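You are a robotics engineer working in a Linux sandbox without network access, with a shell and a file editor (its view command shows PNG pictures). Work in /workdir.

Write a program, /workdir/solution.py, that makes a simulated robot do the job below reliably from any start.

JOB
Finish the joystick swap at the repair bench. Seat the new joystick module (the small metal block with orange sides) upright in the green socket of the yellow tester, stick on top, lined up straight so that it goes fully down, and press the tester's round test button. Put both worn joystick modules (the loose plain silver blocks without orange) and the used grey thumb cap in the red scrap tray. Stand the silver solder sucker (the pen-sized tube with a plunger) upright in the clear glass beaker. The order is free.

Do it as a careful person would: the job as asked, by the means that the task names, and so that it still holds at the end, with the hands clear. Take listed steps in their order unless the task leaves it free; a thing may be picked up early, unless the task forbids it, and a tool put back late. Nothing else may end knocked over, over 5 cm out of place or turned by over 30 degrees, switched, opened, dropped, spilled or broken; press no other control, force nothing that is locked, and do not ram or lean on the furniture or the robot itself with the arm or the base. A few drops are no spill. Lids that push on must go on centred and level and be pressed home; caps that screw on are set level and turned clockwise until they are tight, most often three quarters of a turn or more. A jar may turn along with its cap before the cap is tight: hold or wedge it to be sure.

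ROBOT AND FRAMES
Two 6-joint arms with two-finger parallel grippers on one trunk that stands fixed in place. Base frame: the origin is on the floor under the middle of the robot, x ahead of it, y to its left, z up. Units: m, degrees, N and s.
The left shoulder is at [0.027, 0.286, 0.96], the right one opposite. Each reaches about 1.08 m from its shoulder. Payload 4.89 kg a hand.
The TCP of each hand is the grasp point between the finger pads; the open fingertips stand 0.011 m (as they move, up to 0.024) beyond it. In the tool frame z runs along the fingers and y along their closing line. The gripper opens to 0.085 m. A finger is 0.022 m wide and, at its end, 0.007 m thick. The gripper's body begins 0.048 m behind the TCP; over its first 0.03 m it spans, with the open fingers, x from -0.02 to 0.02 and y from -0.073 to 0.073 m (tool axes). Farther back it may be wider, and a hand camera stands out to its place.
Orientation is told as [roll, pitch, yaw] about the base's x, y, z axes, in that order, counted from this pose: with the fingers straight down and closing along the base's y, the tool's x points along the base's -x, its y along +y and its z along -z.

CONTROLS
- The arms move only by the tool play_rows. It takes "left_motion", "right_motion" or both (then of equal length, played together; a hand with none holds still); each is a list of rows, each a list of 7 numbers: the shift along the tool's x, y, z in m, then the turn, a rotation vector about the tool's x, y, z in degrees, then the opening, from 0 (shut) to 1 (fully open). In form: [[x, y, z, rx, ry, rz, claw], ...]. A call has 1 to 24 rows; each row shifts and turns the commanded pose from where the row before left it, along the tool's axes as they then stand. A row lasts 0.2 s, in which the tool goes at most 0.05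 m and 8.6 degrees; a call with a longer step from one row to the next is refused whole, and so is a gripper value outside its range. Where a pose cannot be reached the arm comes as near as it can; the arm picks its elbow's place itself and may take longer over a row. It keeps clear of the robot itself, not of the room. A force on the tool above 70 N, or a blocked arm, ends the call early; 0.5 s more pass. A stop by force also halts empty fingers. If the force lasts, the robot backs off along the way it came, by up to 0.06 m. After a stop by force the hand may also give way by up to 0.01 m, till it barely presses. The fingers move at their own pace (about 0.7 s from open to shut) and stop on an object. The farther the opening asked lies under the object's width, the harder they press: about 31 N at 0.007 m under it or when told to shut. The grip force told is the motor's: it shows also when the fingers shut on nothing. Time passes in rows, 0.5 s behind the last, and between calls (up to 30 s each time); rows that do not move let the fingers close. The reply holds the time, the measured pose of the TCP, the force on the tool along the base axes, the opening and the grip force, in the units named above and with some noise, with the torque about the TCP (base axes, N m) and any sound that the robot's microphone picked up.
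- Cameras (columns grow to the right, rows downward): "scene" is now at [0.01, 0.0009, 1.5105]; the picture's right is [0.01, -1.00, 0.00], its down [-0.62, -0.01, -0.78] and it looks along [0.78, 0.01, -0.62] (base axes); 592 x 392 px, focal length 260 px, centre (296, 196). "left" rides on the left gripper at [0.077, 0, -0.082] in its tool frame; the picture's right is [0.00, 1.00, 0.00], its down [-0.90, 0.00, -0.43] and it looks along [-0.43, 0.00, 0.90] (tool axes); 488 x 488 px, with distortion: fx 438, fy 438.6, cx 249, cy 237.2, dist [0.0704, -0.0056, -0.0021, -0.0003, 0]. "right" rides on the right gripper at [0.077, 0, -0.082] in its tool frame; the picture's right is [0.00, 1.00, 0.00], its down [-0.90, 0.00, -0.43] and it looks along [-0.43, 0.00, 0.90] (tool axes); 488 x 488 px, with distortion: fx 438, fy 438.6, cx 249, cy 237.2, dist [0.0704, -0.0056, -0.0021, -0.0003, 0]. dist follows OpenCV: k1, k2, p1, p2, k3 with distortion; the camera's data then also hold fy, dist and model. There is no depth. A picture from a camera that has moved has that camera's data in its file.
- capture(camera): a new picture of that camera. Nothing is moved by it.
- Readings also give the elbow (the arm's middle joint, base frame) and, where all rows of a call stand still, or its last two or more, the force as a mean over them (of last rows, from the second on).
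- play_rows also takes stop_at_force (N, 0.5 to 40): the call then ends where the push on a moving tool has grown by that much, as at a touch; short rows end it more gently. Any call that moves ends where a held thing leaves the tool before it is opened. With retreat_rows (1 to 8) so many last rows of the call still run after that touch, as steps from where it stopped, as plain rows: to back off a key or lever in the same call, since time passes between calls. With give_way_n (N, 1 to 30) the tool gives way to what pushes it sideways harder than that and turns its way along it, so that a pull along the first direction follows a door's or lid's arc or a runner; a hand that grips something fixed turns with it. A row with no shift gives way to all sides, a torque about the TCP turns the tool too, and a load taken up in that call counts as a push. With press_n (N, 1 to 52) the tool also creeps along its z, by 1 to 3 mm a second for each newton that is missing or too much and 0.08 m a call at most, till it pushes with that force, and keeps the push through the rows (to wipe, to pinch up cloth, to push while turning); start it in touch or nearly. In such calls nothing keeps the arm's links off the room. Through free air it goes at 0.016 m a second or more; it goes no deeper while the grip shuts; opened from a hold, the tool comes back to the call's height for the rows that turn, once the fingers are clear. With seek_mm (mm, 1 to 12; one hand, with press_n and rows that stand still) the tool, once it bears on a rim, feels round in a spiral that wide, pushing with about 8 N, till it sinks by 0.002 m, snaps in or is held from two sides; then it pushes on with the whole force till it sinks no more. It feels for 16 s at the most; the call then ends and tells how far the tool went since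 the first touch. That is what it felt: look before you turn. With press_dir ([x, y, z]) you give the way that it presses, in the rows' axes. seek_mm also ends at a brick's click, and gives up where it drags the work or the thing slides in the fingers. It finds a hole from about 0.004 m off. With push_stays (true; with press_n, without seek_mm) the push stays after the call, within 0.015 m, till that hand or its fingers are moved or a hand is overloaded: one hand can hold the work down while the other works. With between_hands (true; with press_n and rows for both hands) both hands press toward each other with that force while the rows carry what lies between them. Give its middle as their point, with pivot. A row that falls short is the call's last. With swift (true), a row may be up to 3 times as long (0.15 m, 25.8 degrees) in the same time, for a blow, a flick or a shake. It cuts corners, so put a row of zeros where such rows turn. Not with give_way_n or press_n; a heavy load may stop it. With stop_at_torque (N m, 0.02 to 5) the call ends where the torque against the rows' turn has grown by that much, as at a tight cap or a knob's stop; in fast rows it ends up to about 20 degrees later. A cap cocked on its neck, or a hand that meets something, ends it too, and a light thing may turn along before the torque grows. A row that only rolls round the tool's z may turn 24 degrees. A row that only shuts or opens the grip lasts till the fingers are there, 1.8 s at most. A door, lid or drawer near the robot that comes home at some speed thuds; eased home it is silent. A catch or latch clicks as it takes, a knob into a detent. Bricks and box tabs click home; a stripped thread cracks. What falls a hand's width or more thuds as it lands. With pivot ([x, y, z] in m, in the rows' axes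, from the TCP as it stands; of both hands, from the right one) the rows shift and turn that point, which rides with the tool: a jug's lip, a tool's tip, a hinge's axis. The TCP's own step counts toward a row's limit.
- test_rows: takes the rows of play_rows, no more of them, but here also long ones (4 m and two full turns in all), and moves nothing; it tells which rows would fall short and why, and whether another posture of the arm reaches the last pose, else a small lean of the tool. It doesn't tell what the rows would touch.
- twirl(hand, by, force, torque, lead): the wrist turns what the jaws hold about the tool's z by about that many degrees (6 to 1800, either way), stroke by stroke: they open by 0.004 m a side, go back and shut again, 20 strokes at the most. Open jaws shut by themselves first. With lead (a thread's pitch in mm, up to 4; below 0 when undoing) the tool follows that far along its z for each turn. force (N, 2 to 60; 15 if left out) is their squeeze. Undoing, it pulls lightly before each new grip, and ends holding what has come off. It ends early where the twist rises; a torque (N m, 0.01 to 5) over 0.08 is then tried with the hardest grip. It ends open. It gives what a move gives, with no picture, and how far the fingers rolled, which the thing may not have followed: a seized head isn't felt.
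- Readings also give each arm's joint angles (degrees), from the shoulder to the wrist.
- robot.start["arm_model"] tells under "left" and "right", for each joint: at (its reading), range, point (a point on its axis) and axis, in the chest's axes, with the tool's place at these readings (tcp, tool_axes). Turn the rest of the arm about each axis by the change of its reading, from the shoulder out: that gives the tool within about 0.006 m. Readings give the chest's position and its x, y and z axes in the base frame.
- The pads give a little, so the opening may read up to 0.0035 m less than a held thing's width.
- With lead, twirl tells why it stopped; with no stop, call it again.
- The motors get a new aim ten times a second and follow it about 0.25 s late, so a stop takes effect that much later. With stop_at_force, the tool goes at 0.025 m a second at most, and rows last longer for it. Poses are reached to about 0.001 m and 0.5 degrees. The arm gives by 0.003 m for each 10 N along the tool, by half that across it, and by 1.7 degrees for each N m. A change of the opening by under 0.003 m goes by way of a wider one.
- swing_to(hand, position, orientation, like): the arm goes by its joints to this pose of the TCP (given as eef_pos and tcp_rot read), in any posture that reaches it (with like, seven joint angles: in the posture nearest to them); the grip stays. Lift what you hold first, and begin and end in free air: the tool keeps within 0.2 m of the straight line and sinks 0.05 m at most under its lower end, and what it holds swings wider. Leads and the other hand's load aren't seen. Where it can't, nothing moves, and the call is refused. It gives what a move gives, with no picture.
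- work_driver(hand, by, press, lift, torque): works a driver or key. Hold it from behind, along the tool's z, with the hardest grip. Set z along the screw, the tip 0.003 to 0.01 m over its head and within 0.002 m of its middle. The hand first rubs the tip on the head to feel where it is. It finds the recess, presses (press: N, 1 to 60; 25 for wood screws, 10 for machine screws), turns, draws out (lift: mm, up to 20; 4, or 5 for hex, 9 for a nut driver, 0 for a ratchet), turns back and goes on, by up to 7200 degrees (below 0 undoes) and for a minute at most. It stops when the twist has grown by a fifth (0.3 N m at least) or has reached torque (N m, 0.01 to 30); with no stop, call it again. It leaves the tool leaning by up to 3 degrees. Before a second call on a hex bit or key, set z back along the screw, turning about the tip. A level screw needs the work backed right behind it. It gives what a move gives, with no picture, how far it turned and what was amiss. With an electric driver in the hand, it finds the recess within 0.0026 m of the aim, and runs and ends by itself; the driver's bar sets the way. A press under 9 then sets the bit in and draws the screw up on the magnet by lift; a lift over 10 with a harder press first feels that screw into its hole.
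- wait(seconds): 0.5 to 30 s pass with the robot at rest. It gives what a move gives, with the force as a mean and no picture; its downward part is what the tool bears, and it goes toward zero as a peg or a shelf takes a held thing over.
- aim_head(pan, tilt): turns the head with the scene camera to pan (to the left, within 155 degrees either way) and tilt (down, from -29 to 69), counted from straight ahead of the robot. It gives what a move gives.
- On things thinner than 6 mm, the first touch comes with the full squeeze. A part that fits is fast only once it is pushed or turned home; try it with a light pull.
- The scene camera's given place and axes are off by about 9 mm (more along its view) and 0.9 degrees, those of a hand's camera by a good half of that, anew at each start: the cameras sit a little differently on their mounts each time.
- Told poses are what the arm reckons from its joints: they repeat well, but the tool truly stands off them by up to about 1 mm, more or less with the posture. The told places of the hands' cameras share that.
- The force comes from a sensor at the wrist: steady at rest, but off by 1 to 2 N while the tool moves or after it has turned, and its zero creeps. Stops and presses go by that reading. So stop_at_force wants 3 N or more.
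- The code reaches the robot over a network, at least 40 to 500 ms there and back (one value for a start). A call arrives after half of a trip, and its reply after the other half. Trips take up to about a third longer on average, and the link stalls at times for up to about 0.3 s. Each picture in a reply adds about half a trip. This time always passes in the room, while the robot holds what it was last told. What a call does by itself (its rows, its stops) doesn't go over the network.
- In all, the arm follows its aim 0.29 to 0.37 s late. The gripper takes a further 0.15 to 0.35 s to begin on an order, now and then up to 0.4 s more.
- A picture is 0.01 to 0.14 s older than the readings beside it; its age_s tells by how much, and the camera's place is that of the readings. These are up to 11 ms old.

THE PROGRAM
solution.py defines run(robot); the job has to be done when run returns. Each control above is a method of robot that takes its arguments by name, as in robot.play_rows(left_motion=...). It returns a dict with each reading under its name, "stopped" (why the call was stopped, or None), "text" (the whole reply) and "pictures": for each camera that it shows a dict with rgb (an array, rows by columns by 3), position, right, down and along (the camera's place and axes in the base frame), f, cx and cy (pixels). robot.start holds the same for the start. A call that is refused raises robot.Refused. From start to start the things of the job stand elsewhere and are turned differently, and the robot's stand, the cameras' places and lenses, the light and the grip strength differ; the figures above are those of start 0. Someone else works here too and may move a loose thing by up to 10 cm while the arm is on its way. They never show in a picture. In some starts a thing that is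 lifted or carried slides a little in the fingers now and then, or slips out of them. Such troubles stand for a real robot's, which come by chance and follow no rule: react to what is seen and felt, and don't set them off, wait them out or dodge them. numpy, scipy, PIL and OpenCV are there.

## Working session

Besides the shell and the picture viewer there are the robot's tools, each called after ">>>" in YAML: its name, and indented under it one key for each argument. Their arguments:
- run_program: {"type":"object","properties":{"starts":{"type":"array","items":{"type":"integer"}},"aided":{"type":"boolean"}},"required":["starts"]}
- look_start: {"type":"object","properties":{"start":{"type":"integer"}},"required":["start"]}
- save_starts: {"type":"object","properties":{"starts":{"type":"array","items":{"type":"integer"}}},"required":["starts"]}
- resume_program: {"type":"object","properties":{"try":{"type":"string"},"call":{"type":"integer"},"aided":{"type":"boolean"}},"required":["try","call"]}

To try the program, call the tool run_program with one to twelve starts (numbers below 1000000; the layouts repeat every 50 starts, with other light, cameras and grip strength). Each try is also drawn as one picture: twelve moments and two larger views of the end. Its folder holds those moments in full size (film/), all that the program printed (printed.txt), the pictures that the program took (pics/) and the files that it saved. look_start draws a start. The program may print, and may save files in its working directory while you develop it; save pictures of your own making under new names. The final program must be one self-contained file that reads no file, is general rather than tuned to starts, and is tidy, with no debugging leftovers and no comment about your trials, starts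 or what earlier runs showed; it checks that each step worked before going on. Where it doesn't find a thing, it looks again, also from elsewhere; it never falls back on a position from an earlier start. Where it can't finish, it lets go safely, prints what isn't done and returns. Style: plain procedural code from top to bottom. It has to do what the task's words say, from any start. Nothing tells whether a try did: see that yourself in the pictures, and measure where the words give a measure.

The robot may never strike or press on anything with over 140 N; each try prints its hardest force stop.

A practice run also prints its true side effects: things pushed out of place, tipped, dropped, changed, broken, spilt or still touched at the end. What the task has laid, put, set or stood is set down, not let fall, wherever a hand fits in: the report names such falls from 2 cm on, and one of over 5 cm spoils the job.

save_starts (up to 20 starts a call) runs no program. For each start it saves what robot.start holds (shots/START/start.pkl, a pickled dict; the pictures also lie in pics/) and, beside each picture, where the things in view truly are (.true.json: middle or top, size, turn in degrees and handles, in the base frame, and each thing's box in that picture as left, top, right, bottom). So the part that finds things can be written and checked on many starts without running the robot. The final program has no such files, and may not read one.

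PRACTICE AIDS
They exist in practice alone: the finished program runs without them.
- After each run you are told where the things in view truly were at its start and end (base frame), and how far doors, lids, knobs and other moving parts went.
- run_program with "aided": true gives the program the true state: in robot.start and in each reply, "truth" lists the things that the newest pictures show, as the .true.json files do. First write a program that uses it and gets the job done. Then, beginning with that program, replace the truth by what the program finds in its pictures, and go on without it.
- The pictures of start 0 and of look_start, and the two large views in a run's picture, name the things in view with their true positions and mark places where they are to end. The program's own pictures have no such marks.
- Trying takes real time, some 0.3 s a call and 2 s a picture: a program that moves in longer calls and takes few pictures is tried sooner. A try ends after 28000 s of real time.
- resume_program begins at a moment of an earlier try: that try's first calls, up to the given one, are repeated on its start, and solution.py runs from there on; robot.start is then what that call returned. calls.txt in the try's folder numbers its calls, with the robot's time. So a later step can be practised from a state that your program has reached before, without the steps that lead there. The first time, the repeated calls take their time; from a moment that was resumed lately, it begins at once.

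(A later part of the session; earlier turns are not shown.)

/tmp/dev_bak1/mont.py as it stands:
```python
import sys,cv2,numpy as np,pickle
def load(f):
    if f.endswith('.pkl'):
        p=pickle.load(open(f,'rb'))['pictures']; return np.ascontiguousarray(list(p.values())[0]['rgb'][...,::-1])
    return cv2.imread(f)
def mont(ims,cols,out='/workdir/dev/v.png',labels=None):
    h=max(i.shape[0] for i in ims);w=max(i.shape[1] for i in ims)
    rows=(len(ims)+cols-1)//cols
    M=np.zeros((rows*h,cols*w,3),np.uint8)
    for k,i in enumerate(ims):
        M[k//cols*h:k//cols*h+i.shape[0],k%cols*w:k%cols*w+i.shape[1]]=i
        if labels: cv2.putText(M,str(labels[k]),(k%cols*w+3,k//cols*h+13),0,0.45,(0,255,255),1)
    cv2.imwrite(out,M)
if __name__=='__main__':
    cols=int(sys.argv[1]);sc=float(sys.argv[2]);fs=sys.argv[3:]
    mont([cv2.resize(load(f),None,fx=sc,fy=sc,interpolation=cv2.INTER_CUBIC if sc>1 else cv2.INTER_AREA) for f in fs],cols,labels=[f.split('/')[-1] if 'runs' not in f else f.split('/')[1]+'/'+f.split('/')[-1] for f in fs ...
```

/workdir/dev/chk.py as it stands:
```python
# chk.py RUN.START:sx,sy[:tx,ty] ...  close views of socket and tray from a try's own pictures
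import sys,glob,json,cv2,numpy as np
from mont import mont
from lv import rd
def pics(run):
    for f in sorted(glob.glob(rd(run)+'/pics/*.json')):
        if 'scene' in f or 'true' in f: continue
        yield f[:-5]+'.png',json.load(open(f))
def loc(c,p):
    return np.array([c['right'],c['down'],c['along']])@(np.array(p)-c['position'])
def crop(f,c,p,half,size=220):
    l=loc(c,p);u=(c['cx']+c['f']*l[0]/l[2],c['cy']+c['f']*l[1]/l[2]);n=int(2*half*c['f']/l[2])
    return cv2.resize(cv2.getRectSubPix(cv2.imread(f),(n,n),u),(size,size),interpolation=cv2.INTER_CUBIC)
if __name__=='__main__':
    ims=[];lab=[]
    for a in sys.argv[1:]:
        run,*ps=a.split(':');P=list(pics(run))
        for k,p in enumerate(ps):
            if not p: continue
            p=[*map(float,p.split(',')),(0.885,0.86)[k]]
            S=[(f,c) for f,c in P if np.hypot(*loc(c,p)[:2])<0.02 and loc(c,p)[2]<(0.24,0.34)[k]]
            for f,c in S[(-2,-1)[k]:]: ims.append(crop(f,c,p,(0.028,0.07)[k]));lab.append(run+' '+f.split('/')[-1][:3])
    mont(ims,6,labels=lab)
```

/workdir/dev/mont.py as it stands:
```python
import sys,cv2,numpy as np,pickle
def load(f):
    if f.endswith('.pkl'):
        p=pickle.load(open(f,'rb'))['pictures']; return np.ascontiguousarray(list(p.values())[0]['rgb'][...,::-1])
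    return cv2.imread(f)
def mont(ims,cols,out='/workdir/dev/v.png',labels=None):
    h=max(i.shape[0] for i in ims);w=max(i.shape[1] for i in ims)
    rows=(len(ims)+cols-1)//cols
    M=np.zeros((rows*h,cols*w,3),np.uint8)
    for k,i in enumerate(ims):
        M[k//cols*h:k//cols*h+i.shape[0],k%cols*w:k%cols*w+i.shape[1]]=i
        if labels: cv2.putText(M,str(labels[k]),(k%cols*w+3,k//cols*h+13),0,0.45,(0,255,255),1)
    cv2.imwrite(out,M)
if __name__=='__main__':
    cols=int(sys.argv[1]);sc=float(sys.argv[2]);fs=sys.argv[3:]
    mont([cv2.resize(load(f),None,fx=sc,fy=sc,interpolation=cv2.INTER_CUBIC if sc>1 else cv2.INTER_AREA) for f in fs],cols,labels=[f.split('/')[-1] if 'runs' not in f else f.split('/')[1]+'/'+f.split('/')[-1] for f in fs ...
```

>>> run_program:
  starts: [2315,2323,2324,2325,2327,2328,2329,2330,2331,2332,2333,2334]

```text
start 2315: the program ran to its end; ended at 416 s after 200 calls; force stops 0; side effects: none; picture: runs/034_start2315/film.png
truly, at the start (base frame, m): new joystick module middle [0.656, -0.004, 0.861], turned 60.0 degrees; tester socket top [0.47, 0.208, 0.878], turned -90.0 degrees; drift tester test button middle [0.448, 0.148, 0.88], slid to -0.0 (shut 0.0, open 0.002); worn joystick module middle [0.812, -0.099, 0.866], turned -114.0 degrees; scrap tray top [0.509, -0.168, 0.852], turned -1.0 degrees; worn joystick module middle [0.618, -0.032, 0.857], turned -90.0 degrees; used thumb cap middle [0.522, 0.073, 0.859], turned 165.0 degrees; solder sucker middle [0.758, -0.133, 0.865], turned -82.0 degrees; water beaker middle [0.415, -0.011, 0.897], turned 179.0 degrees; scrap tray middle [0.509, -0.168, 0.867], turned -1.0 degrees; solder sucker plunger middle [0.648, -0.149, 0.865], slid to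 -0.0 (shut 0.0, open 0.036); stick drift tester middle [0.47, 0.17, 0.867], turned -90.0 degrees; solder sucker release button middle [0.703, -0.141, 0.876], slid to -0.0 (shut 0.0, open 0.002); tweezers middle [0.641, 0.182, 0.853], turned -90.0 degrees; forceps arm middle [0.749, -0.181, 0.857], turned to 0.0 degrees (shut 0.0, open 32.0); tweezers leg middle [0.646, 0.18, 0.853], turned to -0.0 degrees (shut 0.0, open 4.0)
truly, at the end (base frame, m): new joystick module middle [0.47, 0.208, 0.889], turned -90.0 degrees; tester socket top [0.47, 0.208, 0.878], turned -90.0 degrees; drift tester test button middle [0.448, 0.148, 0.88], slid to -0.0 (shut 0.0, open 0.002); worn joystick module middle [0.483, -0.167, 0.863], turned 178.0 degrees; scrap tray top [0.509, -0.168, 0.852], turned -1.0 degrees; worn joystick module middle [0.51, -0.168, 0.859], turned -93.0 degrees; used thumb cap middle [0.531, -0.156, 0.861], turned 75.0 degrees; solder sucker middle [0.405, -0.012, 0.921], turned -103.0 degrees; water beaker middle [0.415, -0.011, 0.897], turned 179.0 degrees; board brush middle [0.595, 0.65, 0.867], turned -10.0 degrees
truly, parts that move: drift tester test button slides from 0 (shut) to 2 (open) mm: -0 at the start, -0 to 1.3 on the way, -0 at the end; solder sucker plunger slides from 0 (shut) to 36 (open) mm: -0 at the start, -0 to -0 on the way, -0 at the end; solder sucker release button slides from 0 (shut) to 2 (open) mm: -0 at the start, -0 to -0 on the way, -0 at the end; forceps arm turns from 0 (shut) to 32 (open) degrees: 0 at the start, 0 to 0 on the way, 0 at the end; tweezers leg turns from 0 (shut) to 4 (open) degrees: -0 at the start, -0 to -0 on the way, -0 at the end; long jaw clamp screw turns from 0 (shut) to 720 (open) degrees: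 1.3 at the start, 1.3 to 1.3 on the way, 1.3 at the end; holder cradle turns from 0 (shut) to 40 (open) degrees: -0 at the start, -0 to -0 on the way, -0 at the end; long holder jaw slides from 0 (shut) to 8 (open) mm: 0 at the start, 0 to 0 on the way, 0 at the end
Trouble: the thumb cap left the fingers
Trouble: stopped in row 1 (right hand): the held thing left the tool; the commanded pose is now the measured one
The job is done.

start 2323: the program ran to its end; ended at 415 s after 211 calls; force stops 0; side effects: none; picture: runs/034_start2323/film.png
truly, at the start (base frame, m): new joystick module middle [0.521, 0.287, 0.861], turned -90.0 degrees; tester socket top [0.47, 0.208, 0.878], turned -90.0 degrees; drift tester test button middle [0.448, 0.148, 0.88], slid to -0.0 (shut 0.0, open 0.002); worn joystick module middle [0.812, -0.099, 0.866], turned -114.0 degrees; scrap tray top [0.436, -0.012, 0.852], turned 87.0 degrees; worn joystick module middle [0.618, -0.032, 0.857], turned -90.0 degrees; used thumb cap middle [0.394, 0.26, 0.859], turned 115.0 degrees; solder sucker middle [0.758, -0.133, 0.865], turned -82.0 degrees; water beaker middle [0.341, 0.117, 0.897], turned -67.0 degrees; scrap tray middle [0.436, -0.012, 0.867], turned 87.0 degrees; solder sucker plunger middle [0.648, -0.149, 0.865], slid to -0.0 (shut 0.0, open 0.036); stick drift tester middle [0.47, 0.17, 0.867], turned -90.0 degrees; solder sucker release button middle [0.703, -0.141, 0.876], slid to -0.0 (shut 0.0, open 0.002); tweezers middle [0.641, 0.182, 0.853], turned -90.0 degrees; pry tool middle [0.666, 0.195, 0.852], turned -94.0 degrees; tweezers leg middle [0.646, 0.18, 0.853], turned to -0.0 degrees (shut 0.0, open 4.0)
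truly, at the end (base frame, m): new joystick module middle [0.47, 0.208, 0.889], turned -90.0 degrees; tester socket top [0.47, 0.208, 0.878], turned -90.0 degrees; drift tester test button middle [0.448, 0.148, 0.88], slid to -0.0 (shut 0.0, open 0.002); worn joystick module middle [0.438, 0.015, 0.863], turned -93.0 degrees; scrap tray top [0.436, -0.012, 0.852], turned 87.0 degrees; worn joystick module middle [0.437, -0.01, 0.859], turned -3.0 degrees; used thumb cap middle [0.435, -0.037, 0.861], turned 37.0 degrees; solder sucker middle [0.334, 0.117, 0.921], turned -83.0 degrees; water beaker middle [0.342, 0.117, 0.897], turned -67.0 degrees; board brush middle [0.595, 0.65, 0.867], turned -10.0 degrees; solder sucker plunger middle [0.281, 0.116, 1.02], slid to -0.0 (shut 0.0, open 0.036)
truly, parts that move: drift tester test button slides from 0 (shut) to 2 (open) mm: -0 at the start, -0 to 1.3 on the way, -0 at the end; solder sucker plunger slides from 0 (shut) to 36 (open) mm: -0 at the start, -0 to -0 on the way, -0 at the end; solder sucker release button slides from 0 (shut) to 2 (open) mm: -0 at the start, -0 to -0 on the way, -0 at the end; tweezers leg turns from 0 (shut) to 4 (open) degrees: -0 at the start, -0 to -0 on the way, -0 at the end; long holder jaw slides from 0 (shut) to 8 (open) mm: 0 at the start, 0 to 0 on the way, 0 at the end; long jaw clamp screw turns from 0 (shut) to 720 (open) degrees: 1.3 at the start, 1.3 to 1.3 on the way, 1.3 at the end; holder cradle turns from 0 (shut) to 40 (open) degrees: -0 at the start, -0 to -0 on the way, -0 at the end; short holder jaw slides from 0 (shut) to 1 (open) mm: 0 at the start, 0 to 0 on the way, 0 at the end
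The job is done.

start 2324: the program ran to its end; ended at 456 s after 229 calls; force stops 0; side effects: none; picture: runs/034_start2324/film.png
truly, at the start (base frame, m): new joystick module middle [0.679, 0.068, 0.861], turned -113.0 degrees; tester socket top [0.57, 0.108, 0.878], turned -90.0 degrees; drift tester test button middle [0.548, 0.048, 0.88], slid to -0.0 (shut 0.0, open 0.002); worn joystick module middle [0.912, -0.199, 0.866], turned -114.0 degrees; scrap tray top [0.655, -0.257, 0.852], turned -14.0 degrees; worn joystick module middle [0.718, -0.132, 0.857], turned -90.0 degrees; used thumb cap middle [0.495, 0.009, 0.859], turned -75.0 degrees; solder sucker middle [0.858, -0.233, 0.865], turned -82.0 degrees; water beaker middle [0.474, -0.223, 0.897], turned -86.0 degrees; scrap tray middle [0.655, -0.257, 0.867], turned -14.0 degrees; stick drift tester middle [0.57, 0.07, 0.867], turned -90.0 degrees; solder sucker plunger middle [0.748, -0.249, 0.865], slid to -0.0 (shut 0.0, open 0.036)
truly, at the end (base frame, m): new joystick module middle [0.57, 0.108, 0.889], turned -90.0 degrees; tester socket top [0.57, 0.108, 0.878], turned -90.0 degrees; drift tester test button middle [0.548, 0.048, 0.88], slid to -0.0 (shut 0.0, open 0.002); worn joystick module middle [0.63, -0.252, 0.863], turned 166.0 degrees; scrap tray top [0.655, -0.257, 0.852], turned -14.0 degrees; worn joystick module middle [0.657, -0.258, 0.859], turned -104.0 degrees; used thumb cap middle [0.682, -0.263, 0.861], turned -128.0 degrees; solder sucker middle [0.467, -0.223, 0.921], turned -42.0 degrees; water beaker middle [0.474, -0.224, 0.897], turned -86.0 degrees; solder sucker plunger middle [0.421, -0.196, 1.019], slid to -0.0 (shut 0.0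, open 0.036); solder sucker release button middle [0.451, -0.201, 0.971], slid to -0.0 (shut 0.0, open 0.002)
truly, parts that move: drift tester test button slides from 0 (shut) to 2 (open) mm: -0 at the start, -0 to 1.4 on the way, -0 at the end; solder sucker plunger slides from 0 (shut) to 36 (open) mm: -0 at the start, -0 to -0 on the way, -0 at the end; tweezers leg turns from 0 (shut) to 4 (open) degrees: -0 at the start, -0 to -0 on the way, -0 at the end; long jaw clamp screw turns from 0 (shut) to 720 (open) degrees: 1.3 at the start, 1.3 to 1.3 on the way, 1.3 at the end; holder cradle turns from 0 (shut) to 40 (open) degrees: -0 at the start, -0 to -0 on the way, -0 at the end; short jaw clamp screw turns from 0 (shut) to 63 (open) degrees: 1.5 at the start, 1.5 to 1.6 on the way, 1.6 at the end; forceps arm turns from 0 (shut) to 32 (open) degrees: 0 at the start, 0 to 0 on the way, 0 at the end; tilt lock knob turns from 0 (shut) to 180 (open) degrees: 0 at the start, 0 to 0 on the way, 0 at the end
Trouble: the solder sucker left the fingers
The job is done.

start 2325: the program ran to its end; ended at 399 s after 202 calls; force stops 0; side effects: none; picture: runs/034_start2325/film.png
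truly, at the start (base frame, m): new joystick module middle [0.571, -0.042, 0.861], turned -1.0 degrees; tester socket top [0.47, 0.158, 0.878], turned -90.0 degrees; drift tester test button middle [0.448, 0.098, 0.88], slid to -0.0 (shut 0.0, open 0.002); worn joystick module middle [0.812, -0.149, 0.866], turned -114.0 degrees; scrap tray top [0.493, -0.167, 0.852], turned -12.0 degrees; worn joystick module middle [0.618, -0.082, 0.857], turned -90.0 degrees; used thumb cap middle [0.531, -0.006, 0.859], turned 93.0 degrees; solder sucker middle [0.758, -0.183, 0.865], turned -82.0 degrees; water beaker middle [0.361, -0.129, 0.897], turned -173.0 degrees; stick drift tester middle [0.47, 0.12, 0.867], turned -90.0 degrees; scrap tray middle [0.493, -0.167, 0.867], turned -12.0 degrees; tweezers middle [0.641, 0.132, 0.853], turned -90.0 degrees; tweezers leg middle [0.646, 0.13, 0.853], turned to -0.0 degrees (shut 0.0, open 4.0); pry tool middle [0.666, 0.145, 0.852], turned -94.0 degrees; solder sucker plunger middle [0.648, -0.199, 0.865], slid to -0.0 (shut 0.0, open 0.036); controller chassis middle [0.783, 0.0, 0.928], turned -90.0 degrees
truly, at the end (base frame, m): new joystick module middle [0.47, 0.158, 0.889], turned -90.0 degrees; tester socket top [0.47, 0.158, 0.878], turned -90.0 degrees; drift tester test button middle [0.448, 0.098, 0.88], slid to -0.0 (shut 0.0, open 0.002); worn joystick module middle [0.467, -0.16, 0.863], turned 167.0 degrees; scrap tray top [0.493, -0.167, 0.852], turned -12.0 degrees; worn joystick module middle [0.494, -0.166, 0.859], turned -103.0 degrees; used thumb cap middle [0.519, -0.172, 0.861], turned 51.0 degrees; solder sucker middle [0.352, -0.125, 0.921], turned -97.0 degrees; water beaker middle [0.361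, -0.129, 0.897], turned -173.0 degrees; board brush middle [0.595, 0.6, 0.867], turned -10.0 degrees
truly, parts that move: drift tester test button slides from 0 (shut) to 2 (open) mm: -0 at the start, -0 to 1.4 on the way, -0 at the end; tweezers leg turns from 0 (shut) to 4 (open) degrees: -0 at the start, -0 to -0 on the way, -0 at the end; solder sucker plunger slides from 0 (shut) to 36 (open) mm: -0 at the start, -0 to -0 on the way, -0 at the end; holder cradle turns from 0 (shut) to 40 (open) degrees: -0 at the start, -0 to -0 on the way, -0 at the end; long jaw clamp screw turns from 0 (shut) to 720 (open) degrees: 1.3 at the start, 1.3 to 1.3 on the way, 1.3 at the end; long holder jaw slides from 0 (shut) to 8 (open) mm: 0 at the start, 0 to 0 on the way, 0 at the end; forceps arm turns from 0 (shut) to 32 (open) degrees: 0 at the start, 0 to 0 on the way, 0 at the end; short jaw clamp screw turns from 0 (shut) to 63 (open) degrees: 1.5 at the start, 1.5 to 1.5 on the way, 1.5 at the end
The job is done.

start 2327: the program ran to its end; ended at 415 s after 205 calls; force stops 0; side effects: none; picture: runs/034_start2327/film.png
truly, at the start (base frame, m): new joystick module middle [0.59, 0.177, 0.861], turned 113.0 degrees; tester socket top [0.52, 0.158, 0.878], turned -90.0 degrees; drift tester test button middle [0.498, 0.098, 0.88], slid to -0.0 (shut 0.0, open 0.002); worn joystick module middle [0.862, -0.149, 0.866], turned -114.0 degrees; scrap tray top [0.582, -0.062, 0.852], turned 4.0 degrees; worn joystick module middle [0.668, -0.082, 0.857], turned -90.0 degrees; used thumb cap middle [0.35, 0.083, 0.859], turned 106.0 degrees; solder sucker middle [0.808, -0.183, 0.865], turned -82.0 degrees; water beaker middle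 [0.425, -0.193, 0.897], turned 177.0 degrees; stick drift tester middle [0.52, 0.12, 0.867], turned -90.0 degrees; tweezers middle [0.691, 0.132, 0.853], turned -90.0 degrees; tweezers leg middle [0.696, 0.13, 0.853], turned to -0.0 degrees (shut 0.0, open 4.0); pry tool middle [0.716, 0.145, 0.852], turned -94.0 degrees; scrap tray middle [0.582, -0.062, 0.867], turned 4.0 degrees; solder sucker plunger middle [0.698, -0.199, 0.865], slid to -0.0 (shut 0.0, open 0.036); solder sucker release button middle [0.753, -0.191, 0.876], slid to -0.0 (shut 0.0, open 0.002)
truly, at the end (base frame, m): new joystick module middle [0.52, 0.157, 0.889], turned -91.0 degrees; tester socket top [0.52, 0.158, 0.878], turned -90.0 degrees; scrap tray top [0.582, -0.062, 0.852], turned 4.0 degrees; used thumb cap middle [0.557, -0.064, 0.861], turned -102.0 degrees; solder sucker middle [0.417, -0.188, 0.921], turned -110.0 degrees; water beaker middle [0.425, -0.193, 0.897], turned 177.0 degrees; solder sucker plunger middle [0.369, -0.164, 1.02], slid to -0.0 (shut 0.0, open 0.036); solder sucker release button middle [0.403, -0.179, 0.976], slid to -0.0 (shut 0.0, open 0.002)
truly, parts that move: drift tester test button slides from 0 (shut) to 2 (open) mm: -0 at the start, -0 to 1.4 on the way, -0 at the end; tweezers leg turns from 0 (shut) to 4 (open) degrees: -0 at the start, -0 to -0 on the way, -0 at the end; solder sucker plunger slides from 0 (shut) to 36 (open) mm: -0 at the start, -0 to -0 on the way, -0 at the end; solder sucker release button slides from 0 (shut) to 2 (open) mm: -0 at the start, -0 to -0 on the way, -0 at the end; holder cradle turns from 0 (shut) to 40 (open) degrees: -0 at the start, -0 to -0 on the way, -0 at the end; long jaw clamp screw turns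 from 0 (shut) to 720 (open) degrees: 1.3 at the start, 1.3 to 1.3 on the way, 1.3 at the end; long holder jaw slides from 0 (shut) to 8 (open) mm: 0 at the start, 0 to 0 on the way, 0 at the end; forceps arm turns from 0 (shut) to 32 (open) degrees: 0 at the start, 0 to 0 on the way, 0 at the end
The job is done.

start 2328: the program ran to its end; ended at 455 s after 207 calls; force stops 0; side effects: none; picture: runs/034_start2328/film.png
truly, at the start (base frame, m): new joystick module middle [0.643, -0.086, 0.861], turned 61.0 degrees; tester socket top [0.57, 0.158, 0.878], turned -90.0 degrees; drift tester test button middle [0.548, 0.098, 0.88], slid to -0.0 (shut 0.0, open 0.002); worn joystick module middle [0.912, -0.149, 0.866], turned -114.0 degrees; scrap tray top [0.67, -0.217, 0.852], turned 90.0 degrees; worn joystick module middle [0.718, -0.082, 0.857], turned -90.0 degrees; used thumb cap middle [0.543, -0.011, 0.859], turned 75.0 degrees; solder sucker middle [0.858, -0.183, 0.865], turned -82.0 degrees; water beaker middle [0.483, -0.12, 0.897], turned 161.0 degrees; stick drift tester middle [0.57, 0.12, 0.867], turned -90.0 degrees; tweezers middle [0.741, 0.132, 0.853], turned -90.0 degrees; tweezers leg middle [0.746, 0.13, 0.853], turned to -0.0 degrees (shut 0.0, open 4.0); pry tool middle [0.766, 0.145, 0.852], turned -94.0 degrees; controller chassis middle [0.883, 0.0, 0.928], turned -90.0 degrees; controller front shell middle [0.839, -0.012, 0.871], turned -90.0 degrees
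truly, at the end (base frame, m): tester socket top [0.57, 0.158, 0.878], turned -90.0 degrees; worn joystick module middle [0.671, -0.218, 0.863], turned -90.0 degrees; scrap tray top [0.67, -0.217, 0.852], turned 90.0 degrees; worn joystick module middle [0.671, -0.189, 0.859], turned -1.0 degrees; used thumb cap middle [0.671, -0.245, 0.861], turned 150.0 degrees; solder sucker middle [0.474, -0.116, 0.921], turned -121.0 degrees; water beaker middle [0.483, -0.12, 0.897], turned 161.0 degrees
truly, parts that move: drift tester test button slides from 0 (shut) to 2 (open) mm: -0 at the start, -0 to 1.4 on the way, -0 at the end; tweezers leg turns from 0 (shut) to 4 (open) degrees: -0 at the start, -0 to -0 on the way, -0 at the end; long jaw clamp screw turns from 0 (shut) to 720 (open) degrees: 1.3 at the start, 1.3 to 1.3 on the way, 1.3 at the end; solder sucker plunger slides from 0 (shut) to 36 (open) mm: -0 at the start, -0 to -0 on the way, -0 at the end; forceps arm turns from 0 (shut) to 32 (open) degrees: 0 at the start, 0 to 0 on the way, 0 at the end; holder cradle turns from 0 (shut) to 40 (open) degrees: -0 at the start, -0 to -0 on the way, -0 at the end; solder sucker release button slides from 0 (shut) to 2 (open) mm: -0 at the start, -0 to -0 on the way, -0 at the end; short jaw clamp screw turns from 0 (shut) to 63 (open) degrees: 1.5 at the start, 1.5 to 1.5 on the way, 1.5 at the end
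The job is done.

start 2329: the program ran to its end; ended at 434 s after 209 calls; force stops 0; side effects: none; picture: runs/034_start2329/film.png
truly, at the start (base frame, m): new joystick module middle [0.408, -0.014, 0.861], turned -88.0 degrees; tester socket top [0.52, 0.158, 0.878], turned -90.0 degrees; drift tester test button middle [0.498, 0.098, 0.88], slid to -0.0 (shut 0.0, open 0.002); worn joystick module middle [0.862, -0.149, 0.866], turned -114.0 degrees; scrap tray top [0.536, -0.171, 0.852], turned -143.0 degrees; worn joystick module middle [0.668, -0.082, 0.857], turned -90.0 degrees; used thumb cap middle [0.481, 0.015, 0.859], turned -96.0 degrees; solder sucker middle [0.808, -0.183, 0.865], turned -82.0 degrees; water beaker middle [0.382, -0.13, 0.897], turned -146.0 degrees; scrap tray middle [0.536, -0.171, 0.867], turned -143.0 degrees; solder sucker plunger middle [0.698, -0.199, 0.865], slid to -0.0 (shut 0.0, open 0.036); stick drift tester middle [0.52, 0.12, 0.867], turned -90.0 degrees; solder sucker release button middle [0.753, -0.191, 0.876], slid to -0.0 (shut 0.0, open 0.002); ring forceps middle [0.811, -0.212, 0.857], turned -90.0 degrees; forceps arm middle [0.799, -0.231, 0.857], turned to 0.0 degrees (shut 0.0, open 32.0); joystick carton middle [0.786, -0.137, 0.866], turned -92.0 degrees
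truly, at the end (base frame, m): new joystick module middle [0.52, 0.159, 0.889], turned -89.0 degrees; tester socket top [0.52, 0.158, 0.878], turned -90.0 degrees; drift tester test button middle [0.498, 0.098, 0.88], slid to -0.0 (shut 0.0, open 0.002); worn joystick module middle [0.557, -0.155, 0.863], turned -144.0 degrees; scrap tray top [0.536, -0.171, 0.852], turned -143.0 degrees; worn joystick module middle [0.537, -0.169, 0.859], turned -52.0 degrees; used thumb cap middle [0.514, -0.187, 0.861], turned -100.0 degrees; solder sucker middle [0.374, -0.126, 0.921], turned -103.0 degrees; water beaker middle [0.382, -0.13, 0.897], turned -146.0 degrees
truly, parts that move: drift tester test button slides from 0 (shut) to 2 (open) mm: -0 at the start, -0 to 1.4 on the way, -0 at the end; solder sucker plunger slides from 0 (shut) to 36 (open) mm: -0 at the start, -0 to -0 on the way, -0 at the end; solder sucker release button slides from 0 (shut) to 2 (open) mm: -0 at the start, -0 to -0 on the way, -0 at the end; forceps arm turns from 0 (shut) to 32 (open) degrees: 0 at the start, 0 to 0 on the way, 0 at the end; tweezers leg turns from 0 (shut) to 4 (open) degrees: -0 at the start, -0 to -0 on the way, -0 at the end; holder cradle turns from 0 (shut) to 40 (open) degrees: -0 at the start, -0 to -0 on the way, -0 at the end; long jaw clamp screw turns from 0 (shut) to 720 (open) degrees: 1.3 at the start, 1.3 to 1.3 on the way, 1.3 at the end; long holder jaw slides from 0 (shut) to 8 (open) mm: 0 at the start, 0 to 0 on the way, 0 at the end
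The job is done.

start 2330: the program ran to its end; ended at 425 s after 210 calls; force stops 0; side effects: none; picture: runs/034_start2330/film.png
truly, at the start (base frame, m): new joystick module middle [0.706, -0.001, 0.861], turned -134.0 degrees; tester socket top [0.52, 0.158, 0.878], turned -90.0 degrees; drift tester test button middle [0.498, 0.098, 0.88], slid to -0.0 (shut 0.0, open 0.002); worn joystick module middle [0.862, -0.149, 0.866], turned -114.0 degrees; scrap tray top [0.536, -0.076, 0.852], turned -64.0 degrees; worn joystick module middle [0.668, -0.082, 0.857], turned -90.0 degrees; used thumb cap middle [0.36, 0.122, 0.859], turned 41.0 degrees; solder sucker middle [0.808, -0.183, 0.865], turned -82.0 degrees; water beaker middle [0.402, -0.116, 0.897], turned 147.0 degrees; stick drift tester middle [0.52, 0.12, 0.867], turned -90.0 degrees; scrap tray middle [0.536, -0.076, 0.867], turned -64.0 degrees
truly, at the end (base frame, m): new joystick module middle [0.52, 0.158, 0.889], turned -90.0 degrees; tester socket top [0.52, 0.158, 0.878], turned -90.0 degrees; drift tester test button middle [0.498, 0.098, 0.88], slid to -0.0 (shut 0.0, open 0.002); worn joystick module middle [0.525, -0.051, 0.863], turned 116.0 degrees; scrap tray top [0.536, -0.076, 0.852], turned -64.0 degrees; worn joystick module middle [0.538, -0.075, 0.859], turned -155.0 degrees; used thumb cap middle [0.549, -0.1, 0.861], turned -68.0 degrees; solder sucker middle [0.395, -0.11, 0.922], turned -108.0 degrees; water beaker middle [0.403, -0.116, 0.897], turned 147.0 degrees; board brush middle [0.645, 0.6, 0.867], turned -10.0 degrees
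truly, parts that move: drift tester test button slides from 0 (shut) to 2 (open) mm: -0 at the start, -0 to 1.4 on the way, -0 at the end; tweezers leg turns from 0 (shut) to 4 (open) degrees: -0 at the start, -0 to -0 on the way, -0 at the end; long holder jaw slides from 0 (shut) to 8 (open) mm: 0 at the start, 0 to 0 on the way, 0 at the end; long jaw clamp screw turns from 0 (shut) to 720 (open) degrees: 1.3 at the start, 1.3 to 1.3 on the way, 1.3 at the end; solder sucker plunger slides from 0 (shut) to 36 (open) mm: -0 at the start, -0 to -0 on the way, -0 at the end; solder sucker release button slides from 0 (shut) to 2 (open) mm: -0 at the start, -0 to -0 on the way, -0 at the end; holder cradle turns from 0 (shut) to 40 (open) degrees: -0 at the start, -0 to -0 on the way, -0 at the end; forceps arm turns from 0 (shut) to 32 (open) degrees: 0 at the start, 0 to 0 on the way, 0 at the end
The job is done.

start 2331: the program ran to its end; ended at 441 s after 211 calls; force stops 0; side effects: none; picture: runs/034_start2331/film.png
truly, at the start (base frame, m): new joystick module middle [0.452, -0.129, 0.861], turned -10.0 degrees; tester socket top [0.47, 0.158, 0.878], turned -90.0 degrees; drift tester test button middle [0.448, 0.098, 0.88], slid to -0.0 (shut 0.0, open 0.002); worn joystick module middle [0.812, -0.149, 0.866], turned -114.0 degrees; scrap tray top [0.576, -0.21, 0.852], turned 117.0 degrees; worn joystick module middle [0.618, -0.082, 0.857], turned -90.0 degrees; used thumb cap middle [0.489, -0.012, 0.859], turned 175.0 degrees; solder sucker middle [0.758, -0.183, 0.865], turned -82.0 degrees; water beaker middle [0.332, -0.099, 0.897], turned 156.0 degrees; scrap tray middle [0.576, -0.21, 0.867], turned 117.0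 degrees; solder sucker plunger middle [0.648, -0.199, 0.865], slid to -0.0 (shut 0.0, open 0.036); stick drift tester middle [0.47, 0.12, 0.867], turned -90.0 degrees; solder sucker release button middle [0.703, -0.191, 0.876], slid to -0.0 (shut 0.0, open 0.002); forceps arm middle [0.749, -0.231, 0.857], turned to 0.0 degrees (shut 0.0, open 32.0); ring forceps middle [0.761, -0.212, 0.857], turned -90.0 degrees; tweezers middle [0.641, 0.132, 0.853], turned -90.0 degrees
truly, at the end (base frame, m): new joystick module middle [0.47, 0.158, 0.889], turned -89.0 degrees; tester socket top [0.47, 0.159, 0.878], turned -90.0 degrees; drift tester test button middle [0.448, 0.099, 0.88], slid to -0.0 (shut 0.0, open 0.002); worn joystick module middle [0.564, -0.186, 0.863], turned 116.0 degrees; scrap tray top [0.576, -0.21, 0.852], turned 117.0 degrees; worn joystick module middle [0.577, -0.213, 0.859], turned 117.0 degrees; used thumb cap middle [0.589, -0.236, 0.861], turned 81.0 degrees; solder sucker middle [0.322, -0.098, 0.922], turned -99.0 degrees; water beaker middle [0.332, -0.099, 0.897], turned 156.0 degrees; board brush middle [0.595, 0.6, 0.867], turned -10.0 degrees
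truly, parts that move: drift tester test button slides from 0 (shut) to 2 (open) mm: -0 at the start, -0 to 1.4 on the way, -0 at the end; solder sucker plunger slides from 0 (shut) to 36 (open) mm: -0 at the start, -0 to -0 on the way, -0 at the end; solder sucker release button slides from 0 (shut) to 2 (open) mm: -0 at the start, -0 to -0 on the way, -0 at the end; forceps arm turns from 0 (shut) to 32 (open) degrees: 0 at the start, 0 to 0 on the way, 0 at the end; tweezers leg turns from 0 (shut) to 4 (open) degrees: -0 at the start, -0 to -0 on the way, -0 at the end; long jaw clamp screw turns from 0 (shut) to 720 (open) degrees: 1.3 at the start, 1.3 to 1.3 on the way, 1.3 at the end; holder cradle turns from 0 (shut) to 40 (open) degrees: -0 at the start, -0 to -0 on the way, -0 at the end; long holder jaw slides from 0 (shut) to 8 (open) mm: 0 at the start, 0 to 0 on the way, 0 at the end
The job is done.

start 2332: the program ran to its end; ended at 406 s after 204 calls; force stops 0; side effects: none; picture: runs/034_start2332/film.png
truly, at the start (base frame, m): new joystick module middle [0.36, 0.007, 0.861], turned -157.0 degrees; tester socket top [0.52, 0.158, 0.878], turned -90.0 degrees; drift tester test button middle [0.498, 0.098, 0.88], slid to -0.0 (shut 0.0, open 0.002); worn joystick module middle [0.862, -0.149, 0.866], turned -114.0 degrees; scrap tray top [0.573, -0.145, 0.852], turned 136.0 degrees; worn joystick module middle [0.668, -0.082, 0.857], turned -90.0 degrees; used thumb cap middle [0.579, -0.045, 0.859], turned -65.0 degrees; solder sucker middle [0.808, -0.183, 0.865], turned -82.0 degrees; water beaker middle [0.445, -0.112, 0.897], turned 9.0 degrees; stick drift tester middle [0.52, 0.12, 0.867], turned -90.0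 degrees; tweezers middle [0.691, 0.132, 0.853], turned -90.0 degrees; tweezers leg middle [0.696, 0.13, 0.853], turned to -0.0 degrees (shut 0.0, open 4.0); pry tool middle [0.716, 0.145, 0.852], turned -94.0 degrees; scrap tray middle [0.573, -0.145, 0.867], turned 136.0 degrees; solder sucker plunger middle [0.698, -0.199, 0.865], slid to -0.0 (shut 0.0, open 0.036); controller chassis middle [0.833, 0.0, 0.928], turned -90.0 degrees
truly, at the end (base frame, m): new joystick module middle [0.52, 0.158, 0.889], turned -90.0 degrees; tester socket top [0.52, 0.158, 0.878], turned -90.0 degrees; drift tester test button middle [0.498, 0.098, 0.88], slid to -0.0 (shut 0.0, open 0.002); worn joystick module middle [0.554, -0.126, 0.863], turned 136.0 degrees; scrap tray top [0.573, -0.145, 0.852], turned 136.0 degrees; worn joystick module middle [0.573, -0.146, 0.859], turned 136.0 degrees; used thumb cap middle [0.594, -0.164, 0.861], turned 176.0 degrees; solder sucker middle [0.44, -0.111, 0.921], turned -109.0 degrees; water beaker middle [0.446, -0.113, 0.897], turned 9.0 degrees
truly, parts that move: drift tester test button slides from 0 (shut) to 2 (open) mm: -0 at the start, -0 to 1.3 on the way, -0 at the end; tweezers leg turns from 0 (shut) to 4 (open) degrees: -0 at the start, -0 to -0 on the way, -0 at the end; solder sucker plunger slides from 0 (shut) to 36 (open) mm: -0 at the start, -0 to -0 on the way, -0 at the end; long jaw clamp screw turns from 0 (shut) to 720 (open) degrees: 1.3 at the start, 1.3 to 1.3 on the way, 1.3 at the end; holder cradle turns from 0 (shut) to 40 (open) degrees: -0 at the start, -0 to -0 on the way, -0 at the end; long holder jaw slides from 0 (shut) to 8 (open) mm: 0 at the start, 0 to 0 on the way, 0 at the end; solder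 sucker release button slides from 0 (shut) to 2 (open) mm: -0 at the start, -0 to -0 on the way, -0 at the end; forceps arm turns from 0 (shut) to 32 (open) degrees: 0 at the start, 0 to 0 on the way, 0 at the end
The job is done.

start 2333: the program ran to its end; ended at 894 s after 437 calls; force stops 0; side effects: none; picture: runs/034_start2333/film.png
truly, at the start (base frame, m): new joystick module middle [0.681, -0.068, 0.861], turned -45.0 degrees; tester socket top [0.52, 0.208, 0.878], turned -90.0 degrees; drift tester test button middle [0.498, 0.148, 0.88], slid to -0.0 (shut 0.0, open 0.002); worn joystick module middle [0.862, -0.099, 0.866], turned -114.0 degrees; scrap tray top [0.615, -0.178, 0.852], turned 176.0 degrees; worn joystick module middle [0.668, -0.032, 0.857], turned -90.0 degrees; used thumb cap middle [0.37, 0.135, 0.859], turned -103.0 degrees; solder sucker middle [0.808, -0.133, 0.865], turned -82.0 degrees; water beaker middle [0.497, -0.186, 0.897], turned -84.0 degrees; scrap tray middle [0.615, -0.178, 0.867], turned 176.0 degrees; solder sucker plunger middle [0.698, -0.149, 0.865], slid to -0.0 (shut 0.0, open 0.036); solder sucker release button middle [0.753, -0.141, 0.876], slid to -0.0 (shut 0.0, open 0.002); forceps arm middle [0.799, -0.181, 0.857], turned to 0.0 degrees (shut 0.0, open 32.0); stick drift tester middle [0.52, 0.17, 0.867], turned -90.0 degrees; ring forceps middle [0.811, -0.162, 0.857], turned -90.0 degrees; joystick carton middle [0.786, -0.087, 0.866], turned -92.0 degrees
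truly, at the end (base frame, m): new joystick module middle [0.521, 0.209, 0.889], turned -89.0 degrees; tester socket top [0.521, 0.209, 0.878], turned -90.0 degrees; worn joystick module middle [0.586, -0.175, 0.863], turned 176.0 degrees; scrap tray top [0.615, -0.178, 0.852], turned 176.0 degrees; worn joystick module middle [0.616, -0.178, 0.859], turned -93.0 degrees; used thumb cap middle [0.639, -0.179, 0.861], turned -146.0 degrees; solder sucker middle [0.49, -0.186, 0.921], turned -133.0 degrees; water beaker middle [0.497, -0.187, 0.897], turned -84.0 degrees; solder sucker plunger middle [0.444, -0.159, 1.02], slid to -0.0 (shut 0.0, open 0.036); solder sucker release button middle [0.474, -0.18, 0.976], slid to -0.0 (shut 0.0, open 0.002)
truly, parts that move: drift tester test button slides from 0 (shut) to 2 (open) mm: -0 at the start, -0 to 1.3 on the way, -0 at the end; solder sucker plunger slides from 0 (shut) to 36 (open) mm: -0 at the start, -0 to -0 on the way, -0 at the end; solder sucker release button slides from 0 (shut) to 2 (open) mm: -0 at the start, -0 to -0 on the way, -0 at the end; forceps arm turns from 0 (shut) to 32 (open) degrees: 0 at the start, 0 to 0 on the way, 0 at the end; tweezers leg turns from 0 (shut) to 4 (open) degrees: -0 at the start, -0 to -0 on the way, -0 at the end; holder cradle turns from 0 (shut) to 40 (open) degrees: -0 at the start, -0 to -0 on the way, -0 at the end; long holder jaw slides from 0 (shut) to 8 (open) mm: 0 at the start, 0 to 0 on the way, 0 at the end; long jaw clamp screw turns from 0 (shut) to 720 (open) degrees: 1.3 at the start, 1.3 to 1.3 on the way, 1.3 at the end
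Trouble: the new module left the fingers
Trouble: the module does not sit right in the socket
Trouble: the fingers did not get hold of the thumb cap
Trouble: nothing new lies in the tray
The job is done.

start 2334: the program ran to its end; ended at 398 s after 208 calls; force stops 0; side effects: none; picture: runs/034_start2334/film.png
truly, at the start (base frame, m): new joystick module middle [0.432, -0.001, 0.861], turned -53.0 degrees; tester socket top [0.57, 0.158, 0.878], turned -90.0 degrees; drift tester test button middle [0.548, 0.098, 0.88], slid to -0.0 (shut 0.0, open 0.002); worn joystick module middle [0.912, -0.149, 0.866], turned -114.0 degrees; scrap tray top [0.674, -0.169, 0.852], turned -106.0 degrees; worn joystick module middle [0.718, -0.082, 0.857], turned -90.0 degrees; used thumb cap middle [0.494, 0.199, 0.859], turned -142.0 degrees; solder sucker middle [0.858, -0.183, 0.865], turned -82.0 degrees; water beaker middle [0.487, -0.179, 0.897], turned 103.0 degrees; scrap tray middle [0.674, -0.169, 0.867], turned -106.0 degrees; solder sucker plunger middle [0.748, -0.199, 0.865], slid to -0.0 (shut 0.0, open 0.036); stick drift tester middle [0.57, 0.12, 0.867], turned -90.0 degrees; solder sucker release button middle [0.803, -0.191, 0.876], slid to -0.0 (shut 0.0, open 0.002); joystick carton middle [0.836, -0.137, 0.866], turned -92.0 degrees
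truly, at the end (base frame, m): new joystick module middle [0.57, 0.158, 0.889], turned -90.0 degrees; tester socket top [0.57, 0.158, 0.878], turned -90.0 degrees; worn joystick module middle [0.681, -0.143, 0.863], turned -105.0 degrees; scrap tray top [0.674, -0.169, 0.852], turned -106.0 degrees; worn joystick module middle [0.675, -0.169, 0.859], turned -104.0 degrees; used thumb cap middle [0.666, -0.196, 0.861], turned -53.0 degrees; solder sucker middle [0.48, -0.176, 0.922], turned -122.0 degrees; water beaker middle [0.488, -0.179, 0.897], turned 103.0 degrees; solder sucker plunger middle [0.434, -0.149, 1.02], slid to -0.0 (shut 0.0, open 0.036); solder sucker release button middle [0.465, -0.168, 0.976], slid to -0.0 (shut 0.0, open 0.002)
truly, parts that move: drift tester test button slides from 0 (shut) to 2 (open) mm: -0 at the start, -0 to 1.4 on the way, -0 at the end; solder sucker plunger slides from 0 (shut) to 36 (open) mm: -0 at the start, -0 to -0 on the way, -0 at the end; solder sucker release button slides from 0 (shut) to 2 (open) mm: -0 at the start, -0 to -0 on the way, -0 at the end; tweezers leg turns from 0 (shut) to 4 (open) degrees: -0 at the start, -0 to -0 on the way, -0 at the end; long jaw clamp screw turns from 0 (shut) to 720 (open) degrees: 1.3 at the start, 1.3 to 1.3 on the way, 1.3 at the end; holder cradle turns from 0 (shut) to 40 (open) degrees: -0 at the start, -0 to -0 on the way, -0 at the end; forceps arm turns from 0 (shut) to 32 (open) degrees: 0 at the start, 0 to 0 on the way, 0 at the end; short jaw clamp screw turns from 0 (shut) to 63 (open) degrees: 1.5 at the start, 1.5 to 1.5 on the way, 1.5 at the end
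The job is done.
```

```bash
cd /workdir/dev; for d in /workdir/runs/0{19,20,24,32}_*; do echo -n "$(basename $d): "; grep -A4 "capture .*\['seat_module'\]" $d/log.txt | grep fit_tester | sed 's/.*\] //; s/)//' | tr '\n' ' '; echo; done | paste - - - ; python3 chk.py 31.1219::0.608,-0.138 34.2327::0.582,-0.062 34.2328:0.57,0.158
```

```text
019_start23: 	019_start26: 0.475 (. . .)  0.4625 (. . .)  	019_start32: 
019_start33: 0.6 (. . .)  	019_start34: 0.525 (. . .)  	019_start36: 0.575 (. . .)  0.55 (. . .)  
020_start37: 0.5625 (. . .)  	020_start38: 0.6125 (. . .)  	020_start39: 0.6 (. . .)  0.6 (. . .)  
020_start40: 0.4625 (. . .)  0.4625 (. . .)  	020_start41: 0.65 (. . .)  	020_start42: 0.6125 (. . .)  
020_start43: 0.525 (. . .)  	020_start44: 0.6375 (. . .)  	020_start45: 0.6125 (. . .)  
020_start46: 0.65 (. . .)  0.65 (. . .)  	020_start47: 0.6375 (. . .)  0.675 (. . .)  0.65 (. . .)  	020_start48: 0.5875 (. . .)  
024_start51: 0.4625 (. . .)  	024_start59: 0.6125 (. . .)  	024_start60: 0.5625 (. . .)  
024_start61: 0.5375 (. . .)  	024_start69: 0.55 (. . .)  0.5625 (. . .)  	024_start73: 0.625 (. . .)  
024_start76: 0.5875 (. . .)  0.575 (. . .)  	024_start82: 0.575 (. . .)  	024_start83: 0.5375 (. . .)  0.525 (. . .)  
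024_start84: 0.475 (. . .)  	024_start86: 0.6 (. . .)  	024_start99: 0.4625 (. . .)  
032_start1215: 0.65 (. . .)  0.6 (. . .)  		
```

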